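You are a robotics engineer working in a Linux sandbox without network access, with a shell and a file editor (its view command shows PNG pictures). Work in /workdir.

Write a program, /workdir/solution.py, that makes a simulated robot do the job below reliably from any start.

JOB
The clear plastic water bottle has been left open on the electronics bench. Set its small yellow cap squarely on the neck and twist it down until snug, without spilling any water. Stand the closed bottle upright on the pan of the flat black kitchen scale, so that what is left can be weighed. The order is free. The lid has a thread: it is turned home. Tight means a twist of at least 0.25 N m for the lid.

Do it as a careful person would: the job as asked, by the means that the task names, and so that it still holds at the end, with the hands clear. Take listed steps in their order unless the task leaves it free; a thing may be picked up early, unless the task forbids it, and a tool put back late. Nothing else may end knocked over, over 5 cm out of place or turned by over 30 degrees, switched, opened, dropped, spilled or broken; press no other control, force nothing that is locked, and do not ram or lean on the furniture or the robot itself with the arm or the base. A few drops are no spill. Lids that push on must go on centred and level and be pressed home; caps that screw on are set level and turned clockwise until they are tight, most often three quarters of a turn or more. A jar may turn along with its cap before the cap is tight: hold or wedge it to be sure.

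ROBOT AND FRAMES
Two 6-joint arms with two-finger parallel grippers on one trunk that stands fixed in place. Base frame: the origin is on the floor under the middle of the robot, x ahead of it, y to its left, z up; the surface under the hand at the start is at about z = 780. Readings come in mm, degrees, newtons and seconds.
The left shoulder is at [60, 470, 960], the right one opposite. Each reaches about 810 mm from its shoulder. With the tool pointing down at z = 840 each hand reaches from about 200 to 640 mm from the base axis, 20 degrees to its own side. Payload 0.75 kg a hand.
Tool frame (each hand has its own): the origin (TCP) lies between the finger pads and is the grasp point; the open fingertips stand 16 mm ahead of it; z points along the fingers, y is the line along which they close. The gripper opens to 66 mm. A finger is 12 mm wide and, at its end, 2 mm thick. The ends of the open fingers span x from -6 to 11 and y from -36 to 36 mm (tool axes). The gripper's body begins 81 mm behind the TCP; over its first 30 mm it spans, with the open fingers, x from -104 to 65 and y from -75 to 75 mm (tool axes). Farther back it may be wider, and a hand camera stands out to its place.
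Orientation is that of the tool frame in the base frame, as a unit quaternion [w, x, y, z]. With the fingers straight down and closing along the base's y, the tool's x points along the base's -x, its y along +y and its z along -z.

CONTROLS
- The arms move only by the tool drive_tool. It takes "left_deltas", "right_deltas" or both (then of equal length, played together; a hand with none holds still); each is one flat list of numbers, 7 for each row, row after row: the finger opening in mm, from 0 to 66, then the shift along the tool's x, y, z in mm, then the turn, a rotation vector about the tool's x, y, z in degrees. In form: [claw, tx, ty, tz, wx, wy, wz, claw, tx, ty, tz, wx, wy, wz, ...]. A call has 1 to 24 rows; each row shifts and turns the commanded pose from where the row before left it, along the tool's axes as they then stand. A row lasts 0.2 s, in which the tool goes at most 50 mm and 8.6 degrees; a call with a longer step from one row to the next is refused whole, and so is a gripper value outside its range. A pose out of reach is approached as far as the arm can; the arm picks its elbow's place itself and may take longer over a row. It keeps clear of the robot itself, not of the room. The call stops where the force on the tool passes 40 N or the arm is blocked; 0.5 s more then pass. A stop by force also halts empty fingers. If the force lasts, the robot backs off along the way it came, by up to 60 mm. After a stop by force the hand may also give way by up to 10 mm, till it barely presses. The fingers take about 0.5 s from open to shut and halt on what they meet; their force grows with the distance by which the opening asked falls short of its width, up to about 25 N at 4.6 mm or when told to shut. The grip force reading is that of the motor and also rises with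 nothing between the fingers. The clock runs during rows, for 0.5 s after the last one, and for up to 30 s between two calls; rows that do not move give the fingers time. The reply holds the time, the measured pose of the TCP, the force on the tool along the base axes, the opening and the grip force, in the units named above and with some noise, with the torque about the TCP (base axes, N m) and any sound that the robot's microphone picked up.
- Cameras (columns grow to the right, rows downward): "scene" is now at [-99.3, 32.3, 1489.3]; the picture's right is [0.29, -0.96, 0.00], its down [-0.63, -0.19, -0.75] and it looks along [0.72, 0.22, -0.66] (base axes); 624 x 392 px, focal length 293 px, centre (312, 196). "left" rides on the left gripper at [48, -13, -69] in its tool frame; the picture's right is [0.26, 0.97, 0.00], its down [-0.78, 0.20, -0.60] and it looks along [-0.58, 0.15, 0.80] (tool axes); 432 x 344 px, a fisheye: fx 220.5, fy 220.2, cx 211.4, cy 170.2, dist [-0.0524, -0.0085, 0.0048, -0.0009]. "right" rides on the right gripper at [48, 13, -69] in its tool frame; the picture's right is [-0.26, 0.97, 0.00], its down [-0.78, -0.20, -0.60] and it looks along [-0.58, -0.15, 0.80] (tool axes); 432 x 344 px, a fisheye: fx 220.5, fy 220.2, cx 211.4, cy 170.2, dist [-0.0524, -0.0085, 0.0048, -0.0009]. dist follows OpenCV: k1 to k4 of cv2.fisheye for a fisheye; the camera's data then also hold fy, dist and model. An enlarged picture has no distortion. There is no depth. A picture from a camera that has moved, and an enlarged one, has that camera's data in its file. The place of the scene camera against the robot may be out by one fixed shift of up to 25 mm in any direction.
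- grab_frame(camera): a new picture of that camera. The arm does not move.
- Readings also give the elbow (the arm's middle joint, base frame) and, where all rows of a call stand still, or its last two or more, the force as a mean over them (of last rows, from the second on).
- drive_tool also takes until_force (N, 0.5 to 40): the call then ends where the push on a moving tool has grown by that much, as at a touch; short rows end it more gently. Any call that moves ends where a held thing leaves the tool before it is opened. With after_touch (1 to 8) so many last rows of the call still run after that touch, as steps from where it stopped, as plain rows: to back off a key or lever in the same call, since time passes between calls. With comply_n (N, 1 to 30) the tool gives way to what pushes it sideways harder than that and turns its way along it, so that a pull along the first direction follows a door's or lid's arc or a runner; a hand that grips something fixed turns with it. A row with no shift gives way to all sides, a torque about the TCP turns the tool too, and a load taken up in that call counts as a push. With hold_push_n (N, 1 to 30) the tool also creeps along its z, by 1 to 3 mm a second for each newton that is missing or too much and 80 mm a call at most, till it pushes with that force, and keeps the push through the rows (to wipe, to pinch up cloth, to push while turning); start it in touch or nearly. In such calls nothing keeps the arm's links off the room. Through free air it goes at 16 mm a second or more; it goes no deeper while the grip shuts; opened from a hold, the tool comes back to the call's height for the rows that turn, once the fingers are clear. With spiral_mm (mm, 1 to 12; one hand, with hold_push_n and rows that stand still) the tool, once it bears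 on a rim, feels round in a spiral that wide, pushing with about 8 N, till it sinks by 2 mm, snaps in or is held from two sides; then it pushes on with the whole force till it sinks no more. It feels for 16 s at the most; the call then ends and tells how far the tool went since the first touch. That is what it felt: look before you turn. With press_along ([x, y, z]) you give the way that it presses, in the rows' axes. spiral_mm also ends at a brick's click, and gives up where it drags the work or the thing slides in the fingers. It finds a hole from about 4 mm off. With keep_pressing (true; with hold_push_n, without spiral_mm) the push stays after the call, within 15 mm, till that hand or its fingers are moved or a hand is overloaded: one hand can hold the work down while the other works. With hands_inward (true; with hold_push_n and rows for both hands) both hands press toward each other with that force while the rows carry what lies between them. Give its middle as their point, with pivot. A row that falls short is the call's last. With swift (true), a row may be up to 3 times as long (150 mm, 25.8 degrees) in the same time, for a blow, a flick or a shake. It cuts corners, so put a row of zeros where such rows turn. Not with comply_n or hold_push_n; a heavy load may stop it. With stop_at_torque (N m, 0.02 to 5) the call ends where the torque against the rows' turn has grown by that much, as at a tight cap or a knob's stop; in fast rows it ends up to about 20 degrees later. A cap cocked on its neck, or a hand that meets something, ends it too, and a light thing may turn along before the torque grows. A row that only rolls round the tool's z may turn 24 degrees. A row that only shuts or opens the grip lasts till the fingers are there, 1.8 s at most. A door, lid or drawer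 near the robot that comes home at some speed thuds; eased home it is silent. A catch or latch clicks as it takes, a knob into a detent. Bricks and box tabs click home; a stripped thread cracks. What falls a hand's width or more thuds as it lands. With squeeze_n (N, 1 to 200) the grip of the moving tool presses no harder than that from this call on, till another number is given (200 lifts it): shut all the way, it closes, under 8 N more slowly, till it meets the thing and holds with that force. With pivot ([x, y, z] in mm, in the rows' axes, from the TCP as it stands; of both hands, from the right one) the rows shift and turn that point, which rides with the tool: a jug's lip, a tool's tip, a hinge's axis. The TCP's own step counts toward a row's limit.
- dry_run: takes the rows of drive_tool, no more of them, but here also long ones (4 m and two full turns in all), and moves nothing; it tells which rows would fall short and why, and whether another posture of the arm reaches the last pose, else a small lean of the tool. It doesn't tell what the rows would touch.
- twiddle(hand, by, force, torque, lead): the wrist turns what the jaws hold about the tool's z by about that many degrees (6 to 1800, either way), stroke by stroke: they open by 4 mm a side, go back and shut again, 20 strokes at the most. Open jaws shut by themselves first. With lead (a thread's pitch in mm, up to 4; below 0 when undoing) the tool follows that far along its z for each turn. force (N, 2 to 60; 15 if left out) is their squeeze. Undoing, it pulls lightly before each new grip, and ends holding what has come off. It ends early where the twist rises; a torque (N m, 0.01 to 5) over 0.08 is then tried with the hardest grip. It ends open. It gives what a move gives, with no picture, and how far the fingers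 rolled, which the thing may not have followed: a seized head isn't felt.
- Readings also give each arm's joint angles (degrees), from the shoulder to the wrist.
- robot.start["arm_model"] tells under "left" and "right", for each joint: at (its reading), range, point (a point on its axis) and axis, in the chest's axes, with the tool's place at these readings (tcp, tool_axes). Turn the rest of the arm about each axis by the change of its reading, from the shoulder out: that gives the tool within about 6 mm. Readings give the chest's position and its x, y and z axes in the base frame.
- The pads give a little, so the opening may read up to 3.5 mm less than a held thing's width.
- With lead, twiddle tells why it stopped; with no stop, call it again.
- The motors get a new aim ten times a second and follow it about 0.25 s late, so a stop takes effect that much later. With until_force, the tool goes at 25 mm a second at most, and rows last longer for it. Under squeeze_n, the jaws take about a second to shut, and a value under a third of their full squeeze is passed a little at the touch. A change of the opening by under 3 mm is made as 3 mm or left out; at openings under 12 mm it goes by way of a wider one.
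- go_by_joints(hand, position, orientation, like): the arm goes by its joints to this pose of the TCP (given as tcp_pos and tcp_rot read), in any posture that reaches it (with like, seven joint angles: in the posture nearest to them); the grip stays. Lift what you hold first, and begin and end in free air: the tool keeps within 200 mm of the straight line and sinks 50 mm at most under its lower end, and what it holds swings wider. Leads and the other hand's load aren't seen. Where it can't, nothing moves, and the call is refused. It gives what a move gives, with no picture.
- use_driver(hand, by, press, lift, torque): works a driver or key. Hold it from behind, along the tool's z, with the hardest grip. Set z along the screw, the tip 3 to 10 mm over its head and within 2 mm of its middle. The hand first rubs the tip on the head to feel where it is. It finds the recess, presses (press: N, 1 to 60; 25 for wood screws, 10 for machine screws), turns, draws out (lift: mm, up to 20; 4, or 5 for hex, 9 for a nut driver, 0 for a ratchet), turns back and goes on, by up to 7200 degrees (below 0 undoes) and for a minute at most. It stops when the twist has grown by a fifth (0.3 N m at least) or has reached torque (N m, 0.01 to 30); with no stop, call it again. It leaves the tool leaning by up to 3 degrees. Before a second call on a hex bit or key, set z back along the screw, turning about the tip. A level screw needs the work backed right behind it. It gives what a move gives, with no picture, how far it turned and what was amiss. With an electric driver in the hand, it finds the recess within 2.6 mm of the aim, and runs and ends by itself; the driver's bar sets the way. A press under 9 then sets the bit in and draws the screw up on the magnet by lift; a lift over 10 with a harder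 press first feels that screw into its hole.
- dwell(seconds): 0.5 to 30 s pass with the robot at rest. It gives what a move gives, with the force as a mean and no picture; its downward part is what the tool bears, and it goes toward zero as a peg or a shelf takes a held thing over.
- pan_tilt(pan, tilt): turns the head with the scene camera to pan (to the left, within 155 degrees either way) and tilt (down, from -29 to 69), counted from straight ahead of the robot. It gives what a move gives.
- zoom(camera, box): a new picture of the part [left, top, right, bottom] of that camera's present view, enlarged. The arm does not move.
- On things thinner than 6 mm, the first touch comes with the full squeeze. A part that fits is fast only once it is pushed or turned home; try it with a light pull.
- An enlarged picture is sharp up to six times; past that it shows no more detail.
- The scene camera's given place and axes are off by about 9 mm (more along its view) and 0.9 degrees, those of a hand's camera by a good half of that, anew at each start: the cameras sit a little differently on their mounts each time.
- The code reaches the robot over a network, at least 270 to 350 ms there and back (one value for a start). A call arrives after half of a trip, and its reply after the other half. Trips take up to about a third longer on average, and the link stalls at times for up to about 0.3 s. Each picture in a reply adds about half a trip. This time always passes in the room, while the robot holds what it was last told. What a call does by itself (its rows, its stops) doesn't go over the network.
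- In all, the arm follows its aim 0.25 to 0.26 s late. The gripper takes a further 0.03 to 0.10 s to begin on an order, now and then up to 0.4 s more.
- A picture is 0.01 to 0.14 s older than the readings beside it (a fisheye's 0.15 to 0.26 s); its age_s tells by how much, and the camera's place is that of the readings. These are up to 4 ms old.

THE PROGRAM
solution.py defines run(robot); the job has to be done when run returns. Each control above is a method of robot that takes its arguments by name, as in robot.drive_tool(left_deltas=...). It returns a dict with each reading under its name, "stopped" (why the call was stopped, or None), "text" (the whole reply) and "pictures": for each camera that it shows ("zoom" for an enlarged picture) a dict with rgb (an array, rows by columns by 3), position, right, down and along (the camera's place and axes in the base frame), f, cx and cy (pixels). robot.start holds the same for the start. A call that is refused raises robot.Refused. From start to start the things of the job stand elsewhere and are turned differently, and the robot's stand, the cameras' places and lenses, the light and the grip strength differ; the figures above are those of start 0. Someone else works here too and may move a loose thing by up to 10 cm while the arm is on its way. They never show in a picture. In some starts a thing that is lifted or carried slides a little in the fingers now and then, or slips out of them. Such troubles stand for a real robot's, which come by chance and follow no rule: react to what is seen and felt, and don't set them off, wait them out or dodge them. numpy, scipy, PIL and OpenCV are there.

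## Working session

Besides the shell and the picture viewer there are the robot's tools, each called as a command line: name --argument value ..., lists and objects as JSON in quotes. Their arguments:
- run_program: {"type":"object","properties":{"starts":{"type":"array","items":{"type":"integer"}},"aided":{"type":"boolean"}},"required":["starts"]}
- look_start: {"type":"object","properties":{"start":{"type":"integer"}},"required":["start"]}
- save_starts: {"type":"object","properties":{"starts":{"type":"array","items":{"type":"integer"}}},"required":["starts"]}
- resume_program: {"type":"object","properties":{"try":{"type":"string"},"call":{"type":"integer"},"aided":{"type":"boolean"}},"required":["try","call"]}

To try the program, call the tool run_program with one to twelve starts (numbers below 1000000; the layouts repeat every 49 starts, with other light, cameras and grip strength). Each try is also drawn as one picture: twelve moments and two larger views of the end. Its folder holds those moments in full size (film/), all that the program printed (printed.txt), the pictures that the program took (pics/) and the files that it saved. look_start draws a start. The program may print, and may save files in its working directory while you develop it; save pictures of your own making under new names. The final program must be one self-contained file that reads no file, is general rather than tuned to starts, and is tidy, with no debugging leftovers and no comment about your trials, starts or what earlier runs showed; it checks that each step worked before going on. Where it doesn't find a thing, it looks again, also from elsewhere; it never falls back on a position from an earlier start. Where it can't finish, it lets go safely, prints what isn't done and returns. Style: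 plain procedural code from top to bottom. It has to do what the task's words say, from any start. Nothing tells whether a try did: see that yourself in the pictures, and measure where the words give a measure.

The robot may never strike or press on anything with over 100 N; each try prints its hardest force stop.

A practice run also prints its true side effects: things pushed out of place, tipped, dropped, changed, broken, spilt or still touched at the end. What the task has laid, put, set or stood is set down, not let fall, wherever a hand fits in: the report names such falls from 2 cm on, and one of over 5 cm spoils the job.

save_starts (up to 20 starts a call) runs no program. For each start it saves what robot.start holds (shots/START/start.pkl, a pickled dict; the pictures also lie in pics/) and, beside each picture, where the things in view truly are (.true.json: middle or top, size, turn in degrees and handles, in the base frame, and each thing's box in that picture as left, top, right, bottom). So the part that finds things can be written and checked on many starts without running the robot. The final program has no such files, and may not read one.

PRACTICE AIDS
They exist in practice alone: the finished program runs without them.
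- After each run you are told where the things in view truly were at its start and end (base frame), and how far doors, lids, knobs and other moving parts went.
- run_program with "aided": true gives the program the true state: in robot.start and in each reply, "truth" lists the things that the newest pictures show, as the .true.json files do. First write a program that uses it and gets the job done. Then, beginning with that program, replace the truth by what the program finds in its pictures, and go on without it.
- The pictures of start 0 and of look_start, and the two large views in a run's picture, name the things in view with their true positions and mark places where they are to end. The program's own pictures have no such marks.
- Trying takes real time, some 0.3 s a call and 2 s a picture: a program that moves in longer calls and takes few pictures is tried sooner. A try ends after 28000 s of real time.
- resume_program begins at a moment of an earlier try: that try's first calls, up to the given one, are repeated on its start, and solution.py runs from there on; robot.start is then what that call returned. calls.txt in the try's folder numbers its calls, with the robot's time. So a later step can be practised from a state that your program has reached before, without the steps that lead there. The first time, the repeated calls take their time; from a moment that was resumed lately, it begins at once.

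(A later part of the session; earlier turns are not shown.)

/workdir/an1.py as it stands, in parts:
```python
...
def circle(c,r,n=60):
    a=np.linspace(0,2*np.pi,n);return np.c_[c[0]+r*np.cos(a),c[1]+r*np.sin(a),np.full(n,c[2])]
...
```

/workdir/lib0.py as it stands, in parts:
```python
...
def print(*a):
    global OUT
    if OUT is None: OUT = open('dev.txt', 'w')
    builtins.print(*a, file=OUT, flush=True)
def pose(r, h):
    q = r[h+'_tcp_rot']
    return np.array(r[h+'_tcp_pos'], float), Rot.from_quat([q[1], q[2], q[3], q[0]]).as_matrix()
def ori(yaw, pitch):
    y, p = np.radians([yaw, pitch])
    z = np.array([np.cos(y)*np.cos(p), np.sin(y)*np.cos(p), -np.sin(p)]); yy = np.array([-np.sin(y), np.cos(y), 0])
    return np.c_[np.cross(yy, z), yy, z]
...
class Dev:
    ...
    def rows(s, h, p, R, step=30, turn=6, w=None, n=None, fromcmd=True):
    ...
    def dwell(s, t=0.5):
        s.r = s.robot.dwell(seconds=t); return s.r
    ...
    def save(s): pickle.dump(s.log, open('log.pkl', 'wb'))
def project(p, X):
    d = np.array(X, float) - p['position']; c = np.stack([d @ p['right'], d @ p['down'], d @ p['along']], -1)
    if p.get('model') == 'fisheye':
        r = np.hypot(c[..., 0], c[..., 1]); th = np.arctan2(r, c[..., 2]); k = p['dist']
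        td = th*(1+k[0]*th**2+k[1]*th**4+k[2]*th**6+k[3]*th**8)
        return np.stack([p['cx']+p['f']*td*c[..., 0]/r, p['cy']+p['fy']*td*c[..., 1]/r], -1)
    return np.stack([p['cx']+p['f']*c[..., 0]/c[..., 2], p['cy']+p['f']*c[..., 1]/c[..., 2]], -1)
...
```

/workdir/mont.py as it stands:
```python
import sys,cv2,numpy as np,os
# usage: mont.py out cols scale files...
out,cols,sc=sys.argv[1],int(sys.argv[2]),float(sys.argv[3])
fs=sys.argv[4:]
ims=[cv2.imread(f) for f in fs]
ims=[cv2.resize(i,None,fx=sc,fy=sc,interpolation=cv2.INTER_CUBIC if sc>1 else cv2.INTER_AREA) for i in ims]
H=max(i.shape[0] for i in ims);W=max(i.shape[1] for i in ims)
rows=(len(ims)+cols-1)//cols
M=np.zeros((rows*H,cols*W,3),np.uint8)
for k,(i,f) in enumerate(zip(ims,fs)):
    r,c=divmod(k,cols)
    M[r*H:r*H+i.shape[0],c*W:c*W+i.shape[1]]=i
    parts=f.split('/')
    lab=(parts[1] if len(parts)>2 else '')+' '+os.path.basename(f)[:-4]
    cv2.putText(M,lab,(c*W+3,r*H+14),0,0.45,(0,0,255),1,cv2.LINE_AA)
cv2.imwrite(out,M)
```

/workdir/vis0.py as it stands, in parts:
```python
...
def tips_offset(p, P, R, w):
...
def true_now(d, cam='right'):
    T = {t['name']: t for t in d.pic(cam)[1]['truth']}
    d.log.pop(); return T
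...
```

View /workdir/view/m.png

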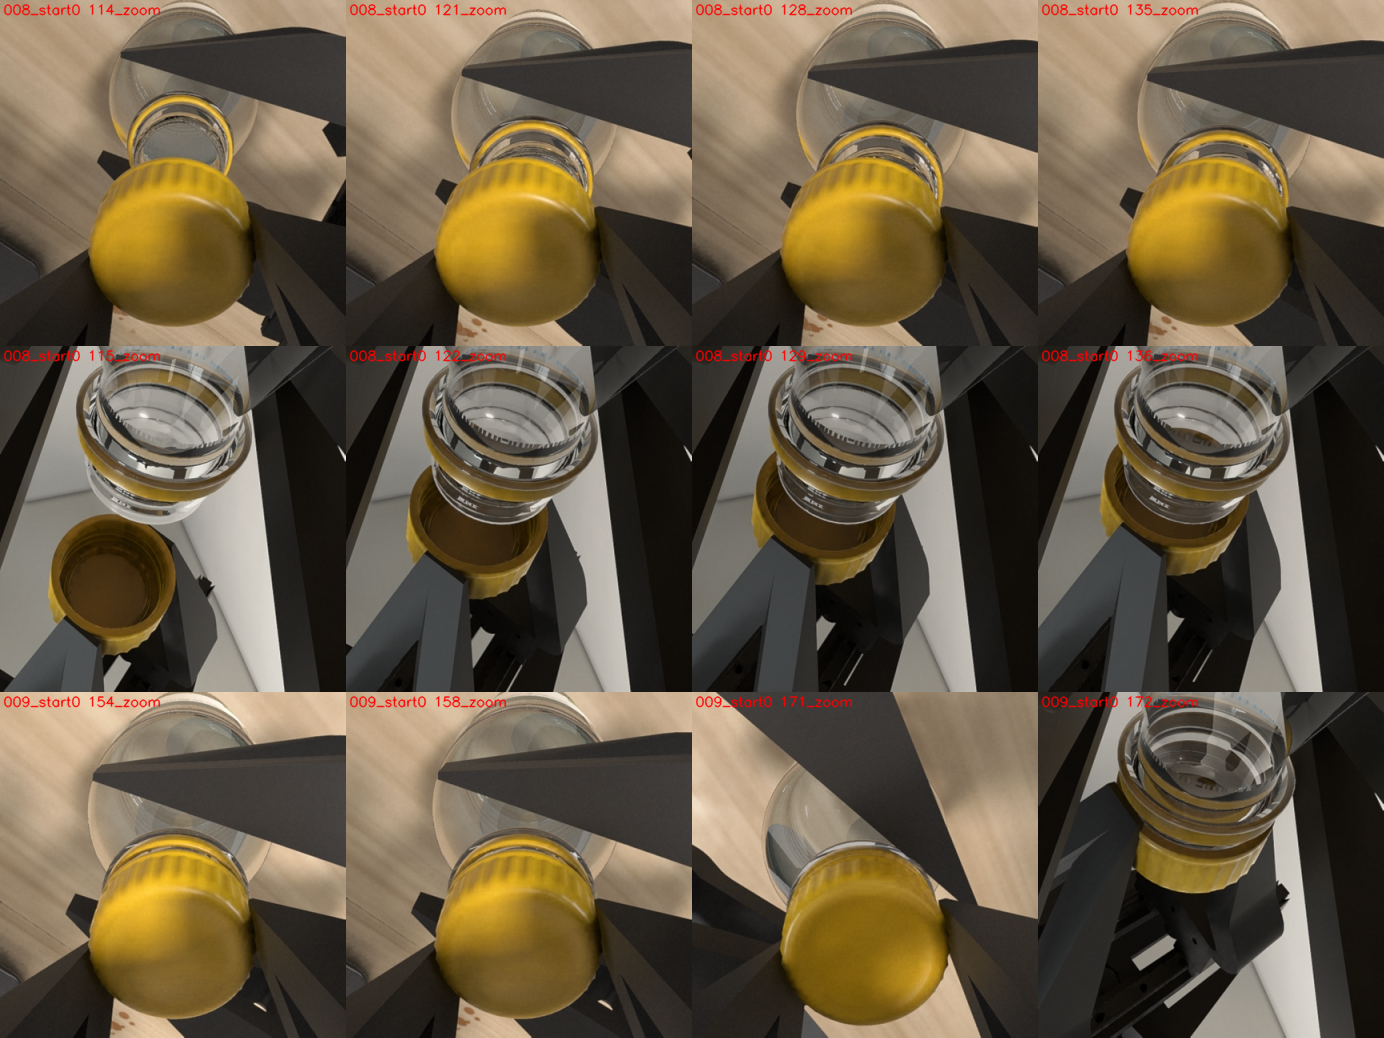

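```bash
cd /workdir && cat > e10.py <<'EOF'
def quiet(d, h, rows, **kw):
    d.r = d.robot.drive_tool(**{h+'_deltas': [float(x) for row in rows for x in row]}, **kw); return d.r
def tmove(d, h, delta, R=None, step=6, **kw):
    P, R0 = pose(d.r, h); rows = d.rows(h, P+delta, R0 if R is None else R, step, 6, fromcmd=False)+[[d.w[h]]+[0]*6]
    return quiet(d, h, rows, **kw)
def state(d):
    T = true_now(d); b = T['water bottle']; l = T['lid']
    return np.array(b['centre']), np.array(l['centre']), b, l
def extra(d): return [l for l in d.r['text'].split('\n') if not l.startswith(('left_', 'right_', 'chest', 'head', 'clock', 'left joints', 'right joints'))]
def run(robot):
  d = Dev(robot); d.w['left'] = 0; d.w['right'] = 0
  try:
    R0 = ori(54.7, 90)
    quiet(d, 'right', [[0]*7]*3, squeeze_n=200)
    for off, tilt in (((2, 0), (0, 0)), ((3.5, 0), (0, 0)), ((0, -2.5), (0, 0)), ((0, -4), (0, 0)), ((-3, 0), (0, 0)), ((0, 3), (0, 0)), ((0, 0), (6, 0)), ((0, 0), (0, 6))):
        R = R0@Rot.from_rotvec(np.radians([*tilt, 0])).as_matrix()
        tmove(d, 'right', np.array([0, 0, 1060-pose(d.r, 'right')[0][2]]))
        for z in (1030, 1015, 1008, 1003):
            B, L, b, l = state(d)
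            tmove(d, 'right', np.r_[B[:2]+[.7, .7]+off-L[:2], z-L[2]], R)
        B, L, b, l = state(d); print('off', off, 'tilt', tilt, 'before', L-B, l['tilt'], b['tilt'], B, d.r['clock'], pose(d.r, 'right')[0])
        for k in range(1):
            quiet(d, 'right', [[0]*7]*4, hold_push_n=8, spiral_mm=6)
            B, L, b, l = state(d); print('      after', L-B, l['tilt'], b['tilt'], B, pose(d.r, 'right')[0], d.r['right_force'], d.r['right_width'], d.r['stopped'], d.r['clock'], extra(d))
  finally:
    d.save()
EOF
cat lib0.py vis0.py e10.py > solution.py
```

```text
(no output)
```

resume_program --try "runs/008_start0" --call 115 --aided true

```text
start 0: the program ran to its end; ended at 344 s after 97 calls; force stops 0; side effects: bottle is still touched; bottle/cap is still touched; picture: runs/013_start0/film.png
truly, at the start (base frame, mm): water bottle middle [462.0, 43.0, 886.0], turned 107.0 degrees; kitchen scale pan top [675.0, -140.0, 798.0], turned -90.0 degrees; lid middle [450.0, -100.0, 786.0], turned -90.0 degrees
truly, at the end (base frame, mm): water bottle middle [349.0, -67.0, 887.0], turned 98.0 degrees; kitchen scale pan top [675.0, -140.0, 798.0], turned -90.0 degrees; lid middle [348.0, -69.0, 1000.0], turned -71.0 degrees; kitchen scale tare button middle [571.0, -195.0, 799.0], slid to -0.0 (shut 0.0, open 2.0); kitchen scale middle [657.0, -140.0, 789.0], turned -90.0 degrees; pitch stick middle [649.0, 98.0, 842.0], turned to -0.0 degrees (shut 0.0, open 24.0); radio transmitter middle [649.0, 140.0, 800.0], turned -90.0 degrees
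truly, parts that move: kitchen scale tare button slides from 0 (shut) to 2 (open) mm: -0 at the start, -0 to -0 on the way, -0 at the end; pitch stick turns from 0 (shut) to 24 (open) degrees: -0 at the start, -0 to -0 on the way, -0 at the end; throttle stick turns from 0 (shut) to 48 (open) degrees: -0 at the start, -0 to -0 on the way, -0 at the end
```

```bash
cd /workdir && cat runs/013_start0/dev.txt
```

```text
off (2, 0) tilt (0, 0) before [  3.   1. 113.] 1 1 [344. -69. 887.] 139.6 [ 350.   -63.6 1010.3]
      after [  2.   1. 113.] 1 1 [344. -69. 887.] [ 348.3  -64.  1010.3] [10.7, 18.0, 22.2] 30.6 None 157.6 ['the right tool went since the first touch: [-1.4, -0.1, -0.1]']
off (3.5, 0) tilt (0, 0) before [  5.   1. 113.] 3 1 [344. -69. 887.] 168.5 [ 351.8  -63.4 1010.2]
      after [  3.   3. 113.] 1 1 [344. -69. 887.] [ 350.1  -62.2 1009.9] [12.4, 18.7, 21.6] 30.6 None 186.6 ['the right tool went since the first touch: [-1.5, 1.3, -0.1]']
off (0, -2.5) tilt (0, 0) before [  2.  -2. 114.] 4 1 [345. -69. 887.] 198.0 [ 349.9  -66.4 1010.8]
      after [  1.   3. 108.] 20 0 [346. -69. 887.] [ 349.4  -60.9 1005.5] [1.1, 7.4, 16.6] 30.6 None 216.3 ['the right tool went since the first touch: [0.0, 5.3, -5.0]']
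off (0, -4) tilt (0, 0) before [  1.  -3. 118.] 23 0 [345. -69. 887.] 227.7 [ 349.3  -66.9 1014.1]
      after [ -1.  -5. 115.] 6 1 [345. -69. 887.] [ 346.4  -69.9 1010.1] [-9.2, -13.7, 2.1] 30.3 None 245.4 ['the right tool went since the first touch: [-2.5, -2.7, -3.7]']
off (-3, 0) tilt (0, 0) before [ -2.   2. 115.] 9 0 [346. -69. 887.] 256.6 [ 347.1  -62.3 1010.3]
      after [ -2.  -1. 109.] 15 0 [346. -69. 887.] [ 347.9  -64.9 1002.9] [2.8, 4.8, 3.4] 30.1 stopped in row 4 (right hand): it sank and bears again, or is held from two sides; the commanded pose is now the measured one 274.1 ['the right tool went since the first touch: [0.9, -1.9, -7.2]', 'stopped in row 4 (right hand): it sank and bears again, or is held from two sides; the commanded pose is now the measured one']
off (0, 3) tilt (0, 0) before [  1.   4. 116.] 12 0 [346. -69. 887.] 285.9 [ 351.3  -58.9 1009.3]
      after [  2.   6. 112.] 9 0 [346. -69. 887.] [ 351.3  -58.7 1003.9] [7.1, 9.6, 5.0] 29.9 stopped in row 4 (right hand): it sank and bears again, or is held from two sides; the commanded pose is now the measured one 292.4 ['the right tool went since the first touch: [0.2, 0.7, -5.5]', 'stopped in row 4 (right hand): it sank and bears again, or is held from two sides; the commanded pose is now the measured one']
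off (0, 0) tilt (6, 0) before [  1.   0. 119.] 13 0 [346. -69. 887.] 304.2 [ 350.1  -64.  1010.8]
      after [  3.   6. 108.] 34 1 [347. -68. 887.] [352.4 -59.3 998.4] [0.5, 1.0, 1.9] 29.9 stopped in row 4 (right hand): it sank and bears again, or is held from two sides; the commanded pose is now the measured one 319.0 ['the right tool went since the first touch: [2.3, 5.2, -12.2]', 'stopped in row 4 (right hand): it sank and bears again, or is held from two sides; the commanded pose is now the measured one']
off (0, 0) tilt (0, 6) before [  2.   0. 120.] 41 1 [347. -68. 887.] 331.3 [ 351.6  -63.9 1010.6]
      after [ -1.  -2. 113.] 1 2 [349. -67. 887.] [ 352.8  -61.9 1001.7] [7.0, 10.0, 7.2] 29.9 stopped in row 4 (right hand): it sank and bears again, or is held from two sides; the commanded pose is now the measured one 343.1 ['the right tool went since the first touch: [1.2, 2.1, -9.0]', 'stopped in row 4 (right hand): it sank and bears again, or is held from two sides; the commanded pose is now the measured one']
```

```bash
cd /workdir && cat runs/010_start0/dev.txt | cut -c1-220; cat runs/011_start0/dev.txt | cut -c1-220; cat runs/005_start*/dev.txt | grep -i calib; cat an4.py | head -50
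```

```text
up t=128.9 right p=[ 344.6  -67.9 1089.7] err=[-2.8 -4.4 73.9] rerr=[ 1.6 -1.3 -0.2] F=[-15.3, -22.4, -14.9] T=[0.35, -0.11, 0.03] w=30.6 g=24.2 stop=None
roll t=131.8 right p=[ 345.1  -66.8 1088.6] err=[-2.3 -3.3 72.8] rerr=[ -1.5  -2.4 159.1] F=[-4.2, -6.8, -2.7] T=[0.11, -0.01, -0.02] w=30.6 g=24.3 stop=None
[54.8, 30.8, 0.0, 39.3, -0.2, 108.2, -120.2] [ 344.4  -67.7 1090.4] [  6.6   0.7 -10.4] 41.0 3 [0.27, -0.28, 0.01]
[54.8, 30.8, 0.0, 39.2, -0.2, 108.1, -80.2] [ 344.7  -67.  1090.2] [  5.3  -4.  -10.2] 1.0 2 [0.24, -0.22, 0.01]
[54.9, 30.8, 0.0, 39.4, -0.2, 108.0, -39.9] [ 344.7  -66.7 1089.1] [  1.3  -5.3 -10.1] -39.0 1 [0.24, -0.26, 0.02]
[54.9, 30.8, 0.0, 39.3, -0.2, 108.1, 0.0] [ 344.6  -66.8 1089.4] [ -3.6  -4.2 -10.4] -79.0 2 [0.05, -0.01, 0.04]
[54.9, 30.9, 0.0, 39.0, -0.1, 108.3, 39.7] [ 343.9  -67.  1090.4] [ -5.9  -1.  -10.4] -119.0 3 [0.25, -0.28, -0.04]
[54.9, 30.9, 0.0, 39.6, 0.0, 107.8, 80.0] [ 344.3  -66.3 1087.4] [ -5.3   3.3 -11.4] -159.0 4 [0.3, -0.18, 0.03]
[54.8, 30.9, 0.0, 39.2, 0.0, 108.3, 119.9] [ 344.   -66.9 1089.2] [ -2.    6.9 -10.2] 161.0 4 [-0.19, 0.16, 0.04]
[54.8, 30.9, 0.0, 39.0, -0.1, 108.2, 160.0] [ 344.6  -66.8 1090.2] [  2.4   6.8 -10.2] 121.0 4 [-0.25, 0.26, 0.08]
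[54.8, 31.0, 0.0, 39.2, 0.0, 107.9, 120.2] [ 344.9  -66.  1088.8] [ -1.9   7.  -10.8] 160.0 4 [0.23, -0.29, -0.08]
[54.8, 31.0, 0.0, 39.2, 0.2, 107.9, 80.2] [ 344.4  -65.6 1088.7] [ -5.4   3.6 -10.7] -159.0 4 [-0.37, 0.13, -0.05]
[54.8, 31.0, 0.0, 39.1, 0.0, 108.1, 40.2] [ 344.2  -66.5 1088.8] [ -5.2  -0.5 -10.8] -119.0 3 [-0.23, 0.23, -0.01]
[54.8, 31.0, 0.0, 39.3, 0.0, 108.1, 0.3] [ 344.3  -66.3 1087.9] [ -3.3  -4.7 -10.9] -80.0 1 [0.11, 0.02, 0.01]
[54.8, 31.0, 0.0, 39.0, 0.1, 108.2, -39.6] [ 344.2  -66.2 1088.9] [ 0.8 -5.8 -9.9] -40.0 1 [-0.26, 0.25, -0.02]
[54.8, 31.0, 0.0, 39.3, 0.0, 107.8, -79.7] [ 344.8  -65.9 1087.7] [  5.2  -3.1 -10.7] 0.0 2 [-0.27, 0.24, 0.02]
[54.8, 31.0, 0.0, 39.6, -0.1, 107.7, -119.8] [ 345.1  -65.7 1086.3] [  6.9  -0.3 -10.3] 40.0 3 [-0.34, 0.13, -0.03]
[54.8, 31.0, 0.0, 39.5, 0.1, 107.8, -159.8] [ 344.6  -65.9 1086.7] [  5.4   4.9 -10.7] 81.0 4 [0.32, -0.17, 0.0]
open t=155.7 right p=[347.4 -63.7 997.6] err=[-3.   5.1 -3.3] rerr=[ 0.6 -0.   0.6] F=[2.2, 1.7, 6.0] T=[-0.28, 0.13, 0.01] w=45.9 g=0.1 stop=None
      B [347.0, -67.0, 887.0] 93.0 1 [780.0, 994.0]  L [347.0, -65.0, 992.0] 120.0 1 [985.0, 999.0]  roll 160.1
up t=157.9 right p=[ 346.2  -65.  1004.3] err=[-4.2  3.8  3.4] rerr=[0.1 0.4 0.6] F=[-12.6, -16.9, -8.2] T=[0.27, -0.23, 0.01] w=45.9 g=0.1 stop=None
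      B [347.0, -67.0, 887.0] 93.0 1 [780.0, 994.0]  L [347.0, -65.0, 992.0] 120.0 1 [985.0, 999.0]  roll 160.1
back t=163.2 right p=[ 351.2  -54.1 1005.1] err=[ 0.8 14.7  4.2] rerr=[ -4.1  -4.  160. ] F=[-13.1, -18.8, -7.8] T=[0.2, -0.25, 0.0] w=45.9 g=0.0 stop=None
      B [347.0, -67.0, 887.0] 93.0 1 [780.0, 994.0]  L [347.0, -65.0, 992.0] 120.0 1 [985.0, 998.0]  roll 0.8
shut t=165.7 right p=[ 353.   -55.2 1005.1] err=[ 2.6 13.6  4.2] rerr=[ -4.2  -3.9 160.5] F=[-10.9, -17.7, -1.0] T=[0.12, -0.45, -0.08] w=28.7 g=25.5 stop=None
      B [346.0, -68.0, 887.0] 93.0 1 [780.0, 994.0]  L [346.0, -66.0, 992.0] 124.0 1 [985.0, 998.0]  roll 0.2
turn t=168.0 right p=[ 357.4  -58.1 1005. ] err=[ 7.  10.7  4.1] rerr=[ -4.3  -3.3 141. ] F=[13.2, 13.7, 14.9] T=[-0.74, 0.17, 0.12] w=28.7 g=25.2 stop=None
      B [347.0, -67.0, 887.0] 93.0 1 [780.0, 994.0]  L [347.0, -65.0, 991.0] 104.0 1 [985.0, 998.0]  roll 19.2
turn t=170.1 right p=[ 360.6  -62.1 1004.7] err=[10.2  6.7  3.8] rerr=[ -4.4  -2.6 120.8] F=[13.4, 11.9, 16.9] T=[-0.66, 0.09, 0.18] w=28.7 g=24.4 stop=None
      B [347.0, -67.0, 887.0] 93.0 1 [780.0, 994.0]  L [348.0, -65.0, 991.0] 84.0 1 [984.0, 998.0]  roll 39.0
turn t=172.3 right p=[ 361.8  -66.2 1004.5] err=[11.4  2.6  3.6] rerr=[ -4.2  -2.  100.9] F=[6.8, 0.6, 10.7] T=[-0.29, 0.07, 0.26] w=28.6 g=25.1 stop=None
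      B [348.0, -67.0, 887.0] 93.0 1 [780.0, 994.0]  L [348.0, -64.0, 991.0] 64.0 1 [984.0, 998.0]  roll 58.5
turn t=174.6 right p=[ 362.1  -70.7 1004.5] err=[11.7 -1.9  3.6] rerr=[-3.6 -1.5 80.7] F=[13.7, 6.5, 17.3] T=[-1.08, 0.56, 0.24] w=28.4 g=25.4 stop=None
      B [348.0, -66.0, 887.0] 93.0 2 [779.0, 995.0]  L [349.0, -64.0, 991.0] 44.0 1 [984.0, 998.0]  roll 78.5
turn t=176.7 right p=[ 361.1  -73.7 1004.7] err=[10.7 -4.9  3.8] rerr=[-3.3 -1.1 61.3] F=[11.7, 3.2, 17.7] T=[-0.68, 0.56, 0.38] w=28.2 g=24.6 stop=None
      B [349.0, -66.0, 887.0] 94.0 2 [779.0, 995.0]  L [351.0, -62.0, 991.0] 27.0 2 [984.0, 998.0]  roll 97.8
turn t=179.0 right p=[ 363.7  -77.5 1005.6] err=[13.3 -8.7  4.7] rerr=[-2.9 -1.  40.2] F=[14.1, 1.9, 16.3] T=[-0.56, 0.37, 0.23] w=21.4 g=24.9 stop=None
      B [352.0, -64.0, 888.0] 95.0 4 [779.0, 997.0]  L [356.0, -58.0, 991.0] 28.0 4 [983.0, 999.0]  roll 118.5
turn t=181.1 right p=[ 362.5  -79.3 1006.1] err=[ 12.1 -10.5   5.2] rerr=[-1.9 -0.8 19.1] F=[15.6, 2.5, 15.1] T=[-0.58, -0.06, -0.06] w=4.1 g=7.4 stop=None
      B [354.0, -61.0, 888.0] 96.0 5 [778.0, 999.0]  L [360.0, -53.0, 991.0] 30.0 6 [983.0, 1000.0]  roll 139.6
turn t=182.9 right p=[ 363.5  -79.6 1006.5] err=[ 13.1 -10.8   5.6] rerr=[-2. -1. 18.] F=[-4.6, -6.0, -4.9] T=[0.27, -0.25, -0.05] w=0.0 g=19.5 stop=stopped in row 1 (right hand): the held thing left the tool; the comman
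    ['stopped in row 1 (right hand): the held thing left the tool; the commanded pose is now the measured one']
      B [354.0, -61.0, 888.0] 96.0 5 [778.0, 999.0]  L [360.0, -53.0, 991.0] 30.0 5 [983.0, 1000.0]  roll 140.7
exec(open('lib0.py').read()+open('vis0.py').read()); from builtins import print
np.set_printoptions(precision=2)
def corners(p,P,R,w):
    v=cv2.GaussianBlur(p['rgb'].astype(np.float32).mean(2),(0,0),0.6);out=[]
    for s in (-1,1):
        tip=project(p,P+R@[0,s*w/2,16]);seed=project(p,P+R@[3,s*(w/2+6),-4])
        rad=p['f']*0.2
        yy,xx=np.mgrid[:v.shape[0],:v.shape[1]];win=np.hypot(xx-tip[0],yy-tip[1])<rad
        lo,hi=np.percentile(v[win],[8,70]);m=((v<(lo+hi)/2)&win).astype(np.uint8)
        n,lab,st,_=cv2.connectedComponentsWithStats(m);m=lab==1+st[1:,4].argmax()
        vv,uu=np.nonzero(m);q=np.c_[uu,vv].astype(float)
        ex=project(p,P+R@[6,s*w/2,16])-project(p,P+R@[-6,s*w/2,16]);ex/=np.linalg.norm(ex)
        nn=np.array([-ex[1],ex[0]]);nn*=np.sign(nn@(project(p,P+R@[0,0,16])-tip))
        for k in (0.6,-0.22):
            dd=nn+k*ex;t=q@dd;out.append(q[t>t.max()-0.7].mean(0))
    return np.array(out)
k=0
for run,idx in [('006_start0',[0])]+[(f'005_start{s}',[2,4,14]) for s in (0,3,7,17)]:
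    L=pickle.load(open(f'runs/{run}/log.pkl','rb'))
    for i in idx:
        e=L[i];p=e['pic'];h=e['cam'];P,R=pose(e['r'],h);w=e['r'][h+'_width']
        c=corners(p,P,R,w);d=rays(p,c)@R;o=R.T@(p['position']-P);res=[]
        for a,b in ((0,2),(1,3)):
            t,*_=np.linalg.lstsq(np.c_[-d[a],d[b]],[0,w,0],rcond=None);res.append(o+(t[0]*d[a]+t[1]*d[b])/2);res.append(np.linalg.norm(np.c_[-d[a],d[b]]@t-[0,w,0]).round(2))
        print(run,h,o,res[0],res[1],res[2],res[3],res[0]-res[2])
        im=p['rgb'].copy()
        for q in c: cv2.circle(im,(int(q[0]),int(q[1])),2,(255,0,0),-1)
        if i!=4: cv2.imwrite(f'view/o{k:02d}.png',im[:,:,::-1]);k+=1cat: 'runs/005_start*/dev.txt': No such file or directory
```

```bash
cd /workdir && cat runs/007_start0/dev.txt | cut -c1-200 | head -40; ls runs/007_start0/pics | grep png | tr '\n' ' '; python3 - <<'EOF'
exec(open('lib0.py').read()+open('vis0.py').read()); from builtins import print
L=pickle.load(open('runs/007_start0/log.pkl','rb'))
k=0
for e in L[:7]:
    p=e['pic'];P,R=pose(e['r'],e['cam']);w=e['r'][e['cam']+'_width'];print(e['cam'],e['tag'],e['box'],w)
    if e['box'] is None: continue
    im=np.ascontiguousarray(p['rgb'][:,:,::-1]).copy()
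    off=np.array([6.05,.8,-6.9]) if e['tag']=='tips' else 0
    for s in (-1,1):
        y=s*w/2
        poly=np.array([[-7.4, y, 5], [-4.95, y, 16], [4.95, y, 16], [7.4,y,5]])+off
        uv=project(p,P+poly@R.T); cv2.polylines(im,[np.int32(uv*16)],False,(0,0,255),1,cv2.LINE_AA,4)
    cv2.imwrite(f'view/o{k:02d}.png',im);k+=1
EOF
python3 mont.py view/m.png 3 1 view/o0[0-5].png
```

```text
 t=53.2 right p=[ 448.3 -142.4 1085.2] err=[-1.7 -2.4  5.2] rerr=[ 0.3 -0.4 -0.2] F=[-19.5, -17.7, -13.6] T=[0.28, -0.22, 0.0] w=66.0 g=0.1 stop=None
 t=55.7 right p=[452.  -99.2 903.6] err=[2.  0.8 3.6] rerr=[-0.  -0.3  0.6] F=[4.3, 3.9, 6.0] T=[-0.23, 0.29, 0.05] w=66.0 g=0.1 stop=None
calib right [ 5.8  0.5 -7.1] 0.65625
cap [452.3 -92.6 767.3] 1.063508535491195 0.8066666666666666 [ -4.4   5.  136.3]
 t=59.5 right p=[452.8 -91.8 827.7] err=[0.5 0.8 0.4] rerr=[-0.  -0.3 -0.1] F=[3.9, 3.9, 5.6] T=[-0.26, 0.24, 0.02] w=47.9 g=0.1 stop=None
 t=60.8 right p=[451.7 -91.5 826. ] err=[-0.6  1.1 -1.3] rerr=[-0.   0.1 -0.1] F=[-3.4, -4.4, 4.0] T=[0.11, -0.17, 0.01] w=47.9 g=0.1 stop=None
 t=62.0 right p=[450.9 -92.4 824.2] err=[-1.4  0.2 -3.1] rerr=[-0.2  0.4 -0.2] F=[6.3, 6.8, 4.8] T=[-0.28, 0.25, -0.02] w=47.9 g=0.1 stop=None
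cap [452.5 -97.8 777.4] 0.49413543401109905 0.9018759018759018 [ 2.2 -5.2 46.8]
 t=64.0 right p=[451.8 -98.5 811.8] err=[-0.7 -0.7 -3.6] rerr=[-0.   0.1 -0.1] F=[8.6, 9.7, 2.0] T=[-0.28, 0.25, -0.01] w=47.9 g=0.1 stop=None
 t=65.3 right p=[451.3 -99.4 811.4] err=[-1.2 -1.6 -4. ] rerr=[-0.1  0.3 -0.1] F=[-5.9, -5.0, -2.4] T=[0.19, -0.26, -0.02] w=47.9 g=0.1 stop=None
 t=66.5 right p=[452.2 -99.7 814.3] err=[-0.3 -1.9 -1.1] rerr=[-0.4  0.3  0.2] F=[-11.7, -12.0, -1.4] T=[0.32, -0.17, -0.04] w=47.9 g=0.0 stop=None
cap [453.1 -97.7 777.8] 0.5298910553555842 0.8686708860759493 [-2.4  0.8 36.5]
 t=68.5 right p=[456.8 -95.1 807.9] err=[ 3.7  2.6 11.6] rerr=[ 0.7 -0.8  0.2] F=[-0.9, -0.5, 3.9] T=[-0.28, 0.2, 0.02] w=47.9 g=0.1 stop=None
 t=69.9 right p=[454.1 -97.1 798.3] err=[1.  0.6 2. ] rerr=[ 0.3 -0.4 -0.3] F=[1.1, 0.4, 6.1] T=[-0.14, 0.21, 0.02] w=47.9 g=0.0 stop=None
 t=71.2 right p=[454.1 -97.1 798.2] err=[1.  0.6 1.9] rerr=[ 0.3 -0.4 -0.3] F=[-0.8, -1.9, 6.5] T=[0.09, 0.05, -0.03] w=47.8 g=0.0 stop=None
cap [453.5 -98.7 778.5] 0.6506407493101065 0.813588850174216 [ 1.7 -0.7 19.7]
grip t=74.7 right p=[451.  -94.4 797.4] err=[-2.1  3.3  1.1] rerr=[ 0.3 -0.   0.1] F=[5.8, 7.9, 9.6] T=[-0.14, 0.42, -0.01] w=30.9 g=12.7 stop=None
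    truth water bottle [467.0, 46.0, 922.0] yaw 108.0 tilt 1 [815.0, 1029.0] {}
    truth lid [446.0, -97.0, 787.0] yaw -89.0 tilt 0 [780.0, 793.0] {}
cap [450.7 -95.2 775.2] 0.9964062237139544 0.7932098765432098 [ 0.9 -0.4 22.2]
 t=76.9 right p=[ 446.4 -100.9  846. ] err=[ -4.3  -5.7 -29.2] rerr=[-2.2  2.1  0.1] F=[-2.3, -1.7, -8.4] T=[0.3, -0.19, -0.02] w=30.9 g=13.0 stop=None
    truth water bottle [467.0, 46.0, 922.0] yaw 108.0 tilt 1 [815.0, 1030.0] {}
    truth lid [442.0, -105.0, 836.0] yaw -89.0 tilt 3 [828.0, 843.0] {}
 t=80.4 right p=[ 350.7 -250.2 1069. ] err=[ 0.7 -0.2  9. ] rerr=[ 1.  -1.   0.1] F=[12.8, 9.7, 4.5] T=[0.24, -0.26, 0.0] w=30.9 g=13.0 stop=None
    truth water bottle [467.0, 46.0, 923.0] yaw 108.0 tilt 1 [816.0, 1030.0] {}
    truth lid [348.0, -256.0, 1059.0] yaw -90.0 tilt 1 [1053.0, 1066.0] {}
 t=86.3 left p=[ 363.8  -61.3 1015. ] err=[-1.2  3.7 15.2] rerr=[-0.7 -1.5  0.2] F=[-7.9, 14.0, -2.0] T=[-0.44, -0.15, -0.02] w=31.5 g=24.1 stop=None
    truth water bottle [345.0, -65.0, 936.0] yaw 91.0 tilt 1 [829.0, 1044.0] {}
    truth lid [347.0, -257.0, 1059.0] yaw -90.0 tilt 1 [1052.0, 1066.0] {}
down t=88.2 left p=[ 363.8  -62.9 1006.8] err=[-1.2  2.1  7. ] rerr=[-0.5 -1.3  0.1] F=[-3.0, 5.5, 2.5] T=[0.44, 0.18, 0.01] w=31.5 g=24.0 stop=None
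    truth water bottle [344.0, -66.0, 929.0] yaw 91.0 tilt 1 [821.0, 1036.0] {}
    truth lid [347.0, -257.0, 1059.0] yaw -90.0 tilt 1 [1053.0, 1066.0] {}
down t=90.2 left p=[ 364.1  -63.6 1000.3] err=[-0.9  1.4  0.5] rerr=[-0.8 -1.4  0.1] F=[0.4, -0.7, 3.1] T=[0.45, 0.19, -0.01] w=31.5 g=24.1 stop=None
    truth water bottle [345.0, -67.0, 921.0] yaw 90.0 tilt 1 [813.0, 1028.0] {}
    truth lid [347.0, -257.0, 1059.0] yaw -90.0 tilt 1 [1053.0, 1066.0] {}
down t=92.2 left p=[364.5 -64.2 991. ] err=[-0.5  0.8 -8.8] rerr=[-0.9 -1.5  0. ] F=[0.9, 0.1, 3.0] T=[0.49, 0.17, -0.03] w=31.5 g=23.6 stop=None
    truth water bottle [345.0, -68.0, 913.0] yaw 90.0 tilt 1 [805.0, 1020.0] {}
    truth lid [347.0, -257.0, 1060.0] yaw -90.0 tilt 1 [1053.0, 1066.0] {}
down t=94.2 left p=[364.3 -64.7 982.4] err=[ -0.7   0.3 -17.4] rerr=[-1.1 -1.6 -0.1] F=[1.4, -2.0, 2.7] T=[0.43, 0.21, 0.02] w=31.5 g=24.0 stop=None
    truth water bottle [344.0, -68.0, 904.0] yaw 90.0 tilt 2 [797.0, 1012.0] {}
055_zoom.png 056_left.png 057_right.png 061_zoom.png 062_zoom.png 067_zoom.png 072_zoom.png 077_zoom.png 079_zoom.png 082_right.png 084_right.png 087_left.png 089_left.png 091_left.png 094_left.png 096_left.png 098_left.png 101_left.png 103_left.png left  None 31.6
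right  None 66.0
right tips [108, 80, 308, 200] 66.0
right cap [np.float64(177.74593058329464), np.float64(47.295354667930525), np.float64(249.74593058329464), np.float64(119.29535466793052)] 66.0
right cap [np.float64(161.79296526369123), np.float64(66.00950975857197), np.float64(262.4620191992661), np.float64(166.67856369414685)] 47.9
right cap [np.float64(158.65545307231622), np.float64(72.60172248493848), np.float64(275.5997898893554), np.float64(189.54605930197766)] 47.9
right cap [np.float64(157.43710054020497), np.float64(85.60889998500019), np.float64(270.82637346405636), np.float64(198.99817290885156)] 47.8
```

View /workdir/view/m.png

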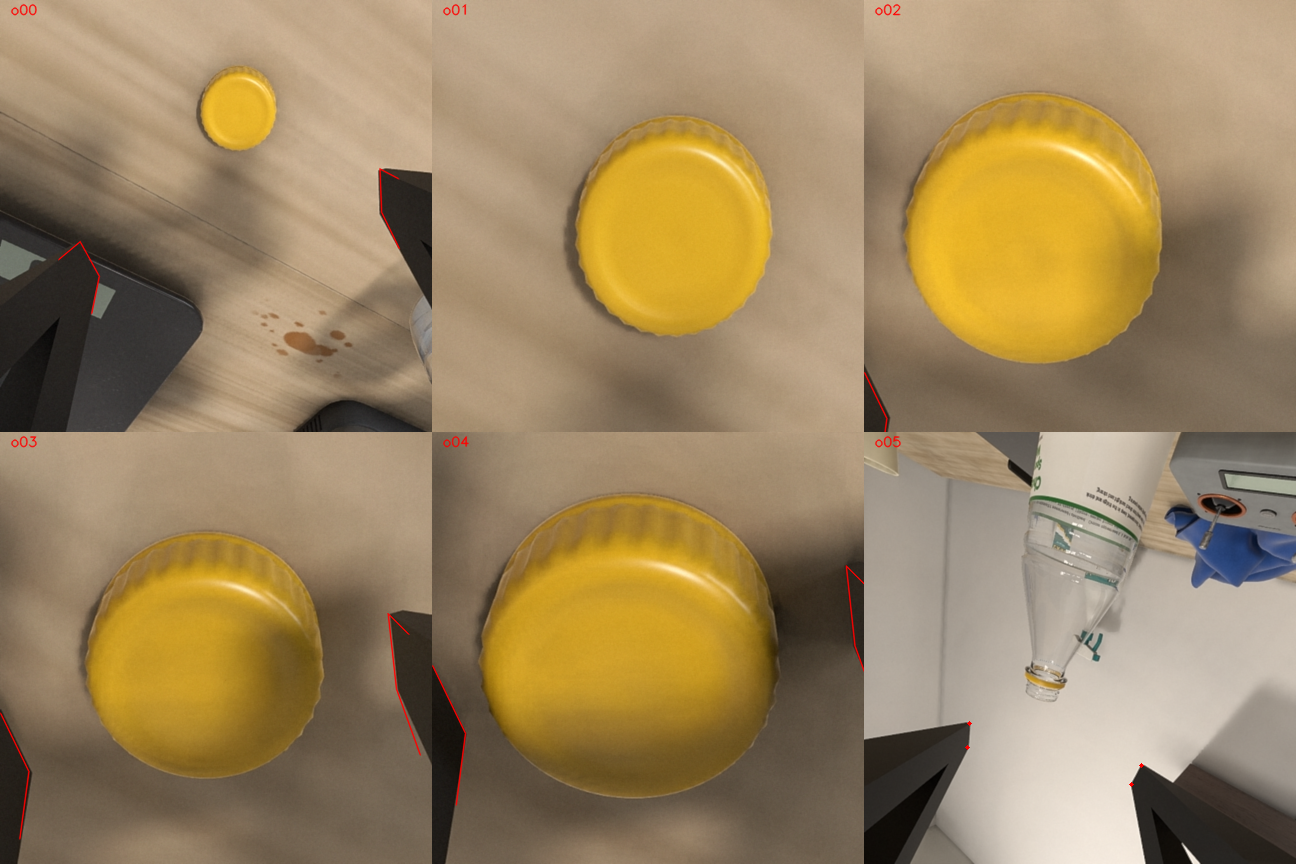

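```bash
cd /workdir && cat > e11.py <<'EOF'
def run(robot):
  d = Dev(robot); d.w['left'] = 0; d.w['right'] = 0; rec = []
  try:
    h = 'right'
    # a move out of reach is avoided; the command is tracked relative to an unknown start
    C = np.zeros(3); Rc = pose(d.r, h)[1]; Rc0 = Rc.copy()
    def step(dp, dr=(0, 0, 0), tag='', n=1, hold=0):
        nonlocal C, Rc
        rows = []
        for k in range(n):
            v = Rc.T@np.array(dr, float)/n
            rows += [0, *(Rc.T@np.array(dp, float)/n), *v]; Rc = Rc@Rot.from_rotvec(np.radians(v)).as_matrix()
        C = C+dp
        d.r = robot.drive_tool(right_deltas=[float(x) for x in rows]+[0]*7*hold)
        rec.append((tag, C.copy(), Rc.copy(), *pose(d.r, h), d.r['right_joint angles'], d.r['clock'], d.r['right_force'], d.r['right_wrist_torque']))
    step([0, 0, 70], n=6, tag='up')
    for k in range(12): step([0, 0, -3], tag='down')
    for k in range(3): step([0, 0, 0], tag='rest')
    a = np.radians(54.7); rad = np.array([np.cos(a), np.sin(a), 0]); tan = np.array([-np.sin(a), np.cos(a), 0])
    for name, e in (('tan', tan), ('rad', rad)):
        for s, n in ((1, 7), (-1, 14), (1, 7)):
            for k in range(n): step(s*1.5*e, tag=name)
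    for k in range(12): step([0, 0, 3], tag='up')
    for k in range(12): step([0, 0, -3], tag='down')
    for k in range(6): d.r = robot.dwell(seconds=3); rec.append(('dwell', C.copy(), Rc.copy(), *pose(d.r, h), d.r['right_joint angles'], d.r['clock'], d.r['right_force'], d.r['right_wrist_torque']))
  finally:
    pickle.dump(rec, open('rec.pkl', 'wb'))
EOF
cat lib0.py vis0.py e11.py > solution.py; python3 - <<'EOF'
exec(open('lib0.py').read()+open('vis0.py').read()); from builtins import print
out={'left':[],'right':[]}
for s in range(0,40,2):
    S=pickle.load(open(f'shots/{s}/start.pkl','rb'))
    for h in out:
        p=S['pictures'][h];P,R=pose(S,h)
        q=dict(p);k=3;q['rgb']=cv2.resize(p['rgb'],None,fx=k,fy=k,interpolation=cv2.INTER_CUBIC)
        q['f']=p['f']*k;q['fy']=p['fy']*k;q['cx']=(p['cx']+.5)*k-.5;q['cy']=(p['cy']+.5)*k-.5
        off,qq,_=tips_offset(q,P,R,S[h+'_width'])
        if qq>.7: out[h].append(off)
for h in out:
    a=np.array(out[h]);print(h,len(a),a.mean(0),np.median(a,0),a.std(0))
EOF
```

```text
left 20 [ 3.6 -2.3 -2.6] [ 3.2 -1.4 -2. ] [4.5 3.5 5.2]
right 17 [ 4.1 -0.1  0.2] [ 4.7 -0.5  0.9] [5.8 4.  6.5]
```

resume_program --try "runs/008_start0" --call 115 --aided true

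```text
start 0: the program ran to its end; ended at 251 s after 102 calls; force stops 0; side effects: bottle is still touched; bottle/cap is still touched; picture: runs/014_start0/film.png
truly, at the start (base frame, mm): water bottle middle [462.0, 43.0, 886.0], turned 107.0 degrees; kitchen scale pan top [675.0, -140.0, 798.0], turned -90.0 degrees; lid middle [450.0, -100.0, 786.0], turned -90.0 degrees
truly, at the end (base frame, mm): water bottle middle [344.0, -69.0, 887.0], turned 90.0 degrees; kitchen scale pan top [675.0, -140.0, 798.0], turned -90.0 degrees; lid middle [344.0, -69.0, 1041.0], turned -79.0 degrees; kitchen scale tare button middle [571.0, -195.0, 799.0], slid to -0.0 (shut 0.0, open 2.0); kitchen scale middle [657.0, -140.0, 789.0], turned -90.0 degrees; radio transmitter middle [649.0, 140.0, 800.0], turned -90.0 degrees
truly, parts that move: kitchen scale tare button slides from 0 (shut) to 2 (open) mm: -0 at the start, -0 to -0 on the way, -0 at the end
```

```bash
cd /workdir && cat > an7.py <<'EOF'
import pickle,numpy as np,kin
from scipy.spatial.transform import Rotation as Rot
import matplotlib; matplotlib.use('Agg'); import matplotlib.pyplot as plt
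np.set_printoptions(precision=2,suppress=True,linewidth=200)
rec=pickle.load(open('runs/014_start0/rec.pkl','rb'))
idx=[0,1,3,4,5,6]
_,_,P,A=kin.fk('right',rec[5][5],joints=True);p=rec[5][3]
J=np.array([np.r_[np.cross(A[i],p-P[i]),A[i]*180/np.pi] for i in idx]).T*np.pi/180
print(J); Ji=np.linalg.inv(J)
a=np.radians(54.7);F=np.array([[np.cos(a),np.sin(a),0],[-np.sin(a),np.cos(a),0],[0,0,1]])
print('per mm rad,tan,z',(Ji[:,:3]@F.T).T)
E=[];M=[];Cc=[]
for tag,C,Rc,P_,R,q,t,f,T in rec:
    e=np.r_[C+[347.4,-63.5,1015.8]-P_,np.degrees(Rot.from_matrix(Rc@R.T).as_rotvec())]
    E.append(Ji@e);M.append(F@(P_-rec[0][3]));Cc.append(F@(C-rec[0][1]))
E=np.array(E);M=np.array(M);Cc=np.array(Cc)
fig,ax=plt.subplots(3,1,figsize=(14,11))
for k in range(3): ax[0].plot(M[:,k]/(1+4*(k==2)),'.-',color='rgb'[k]);ax[0].plot(Cc[:,k]/(1+4*(k==2)),'--',color='rgb'[k])
for k in range(6): ax[1].plot(E[:,k],'.-',label='q%d'%idx[k])
Q=np.array([r[5] for r in rec])
for k in idx: ax[2].plot(Q[:,k]-Q[12,k],'.-',label='q%d'%k)
ax[1].legend();[x.grid() for x in ax];plt.tight_layout();plt.savefig('view/m.png',dpi=90)
EOF
python3 an7.py
```

```text
Traceback (most recent call last):
  File "/workdir/an7.py", line 3, in <module>
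    import matplotlib; matplotlib.use('Agg'); import matplotlib.pyplot as plt
    ^^^^^^^^^^^^^^^^^
ModuleNotFoundError: No module named 'matplotlib'
```

View /workdir/view/m.png

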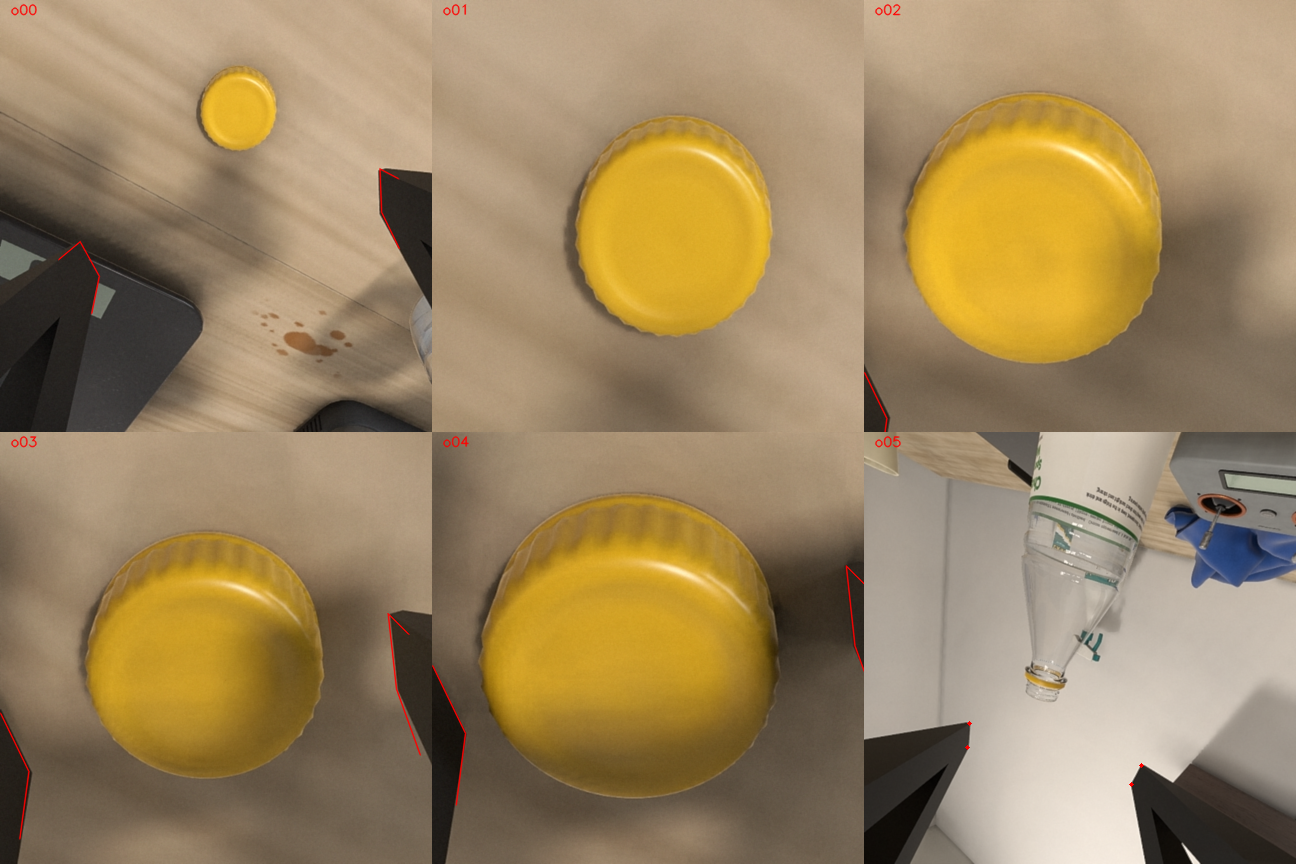

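```bash
cd /workdir && cat > plot.py <<'EOF'
import cv2,numpy as np
COL=[(0,0,255),(0,150,0),(255,0,0),(0,170,220),(200,0,200),(160,160,0),(0,0,0),(120,120,120)]
def panel(series,names=None,W=1300,H=320,x=None):
    im=np.full((H,W,3),255,np.uint8);allv=np.concatenate([np.asarray(s,float) for s in series]);lo,hi=np.nanmin(allv),np.nanmax(allv);hi+=1e-9
    Y=lambda v:H-15-(np.asarray(v,float)-lo)/(hi-lo)*(H-30)
    st=10**np.floor(np.log10((hi-lo)/2.5))
    if (hi-lo)/st>12: st*=2
    for g in np.arange(np.ceil(lo/st)*st,hi,st):
        y=int(Y(g));cv2.line(im,(0,y),(W,y),(215,215,215),1);cv2.putText(im,'%g'%round(g,4),(2,y),0,.4,(0,0,0),1,cv2.LINE_AA)
    for k,s in enumerate(series):
        xs=np.arange(len(s)) if x is None else np.asarray(x,float)
        X=45+(xs-xs.min())/(xs.max()-xs.min())*(W-55);pts=np.c_[X,Y(s)].astype(np.int32)
        cv2.polylines(im,[pts],False,COL[k%8],1,cv2.LINE_AA)
        for p in pts: cv2.circle(im,tuple(int(v) for v in p),2,COL[k%8],-1)
        if names: cv2.putText(im,names[k],(60+90*k,12),0,.45,COL[k%8],1,cv2.LINE_AA)
    cv2.line(im,(0,H-1),(W,H-1),(0,0,0),1)
    return im
def save(*p,out='view/m.png'): cv2.imwrite(out,np.vstack(p))
EOF
sed -i '/matplotlib/d;/^fig,ax/,$d' an7.py; cat >> an7.py <<'EOF'
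import plot
Q=np.array([r[5] for r in rec]);s=np.array([1,1,5])
plot.save(plot.panel(list((M/s).T)+list((Cc/s).T),['rad','tan','z/5','crad','ctan','cz/5']),plot.panel(list(E.T),['e%d'%k for k in idx]),plot.panel([Q[:,k]-Q[12,k] for k in idx],['q%d'%k for k in idx]))
EOF
python3 an7.py
```

```text
[[-7.1   1.11 -1.12 -2.73 -2.02  0.  ]
 [ 5.02  1.58 -1.58  1.93 -2.85 -0.  ]
 [ 0.   -8.69 -5.02 -0.01 -0.02  0.  ]
 [ 0.   -0.82 -0.82  0.55 -0.82  0.  ]
 [ 0.    0.58  0.58  0.78  0.58  0.  ]
 [ 1.    0.    0.    0.3  -0.   -1.  ]]
per mm rad,tan,z [[-0.    0.37 -0.64 -0.    0.27 -0.  ]
 [ 0.12  0.   -0.   -0.    0.    0.12]
 [-0.    0.11 -0.4  -0.    0.28 -0.  ]]
```

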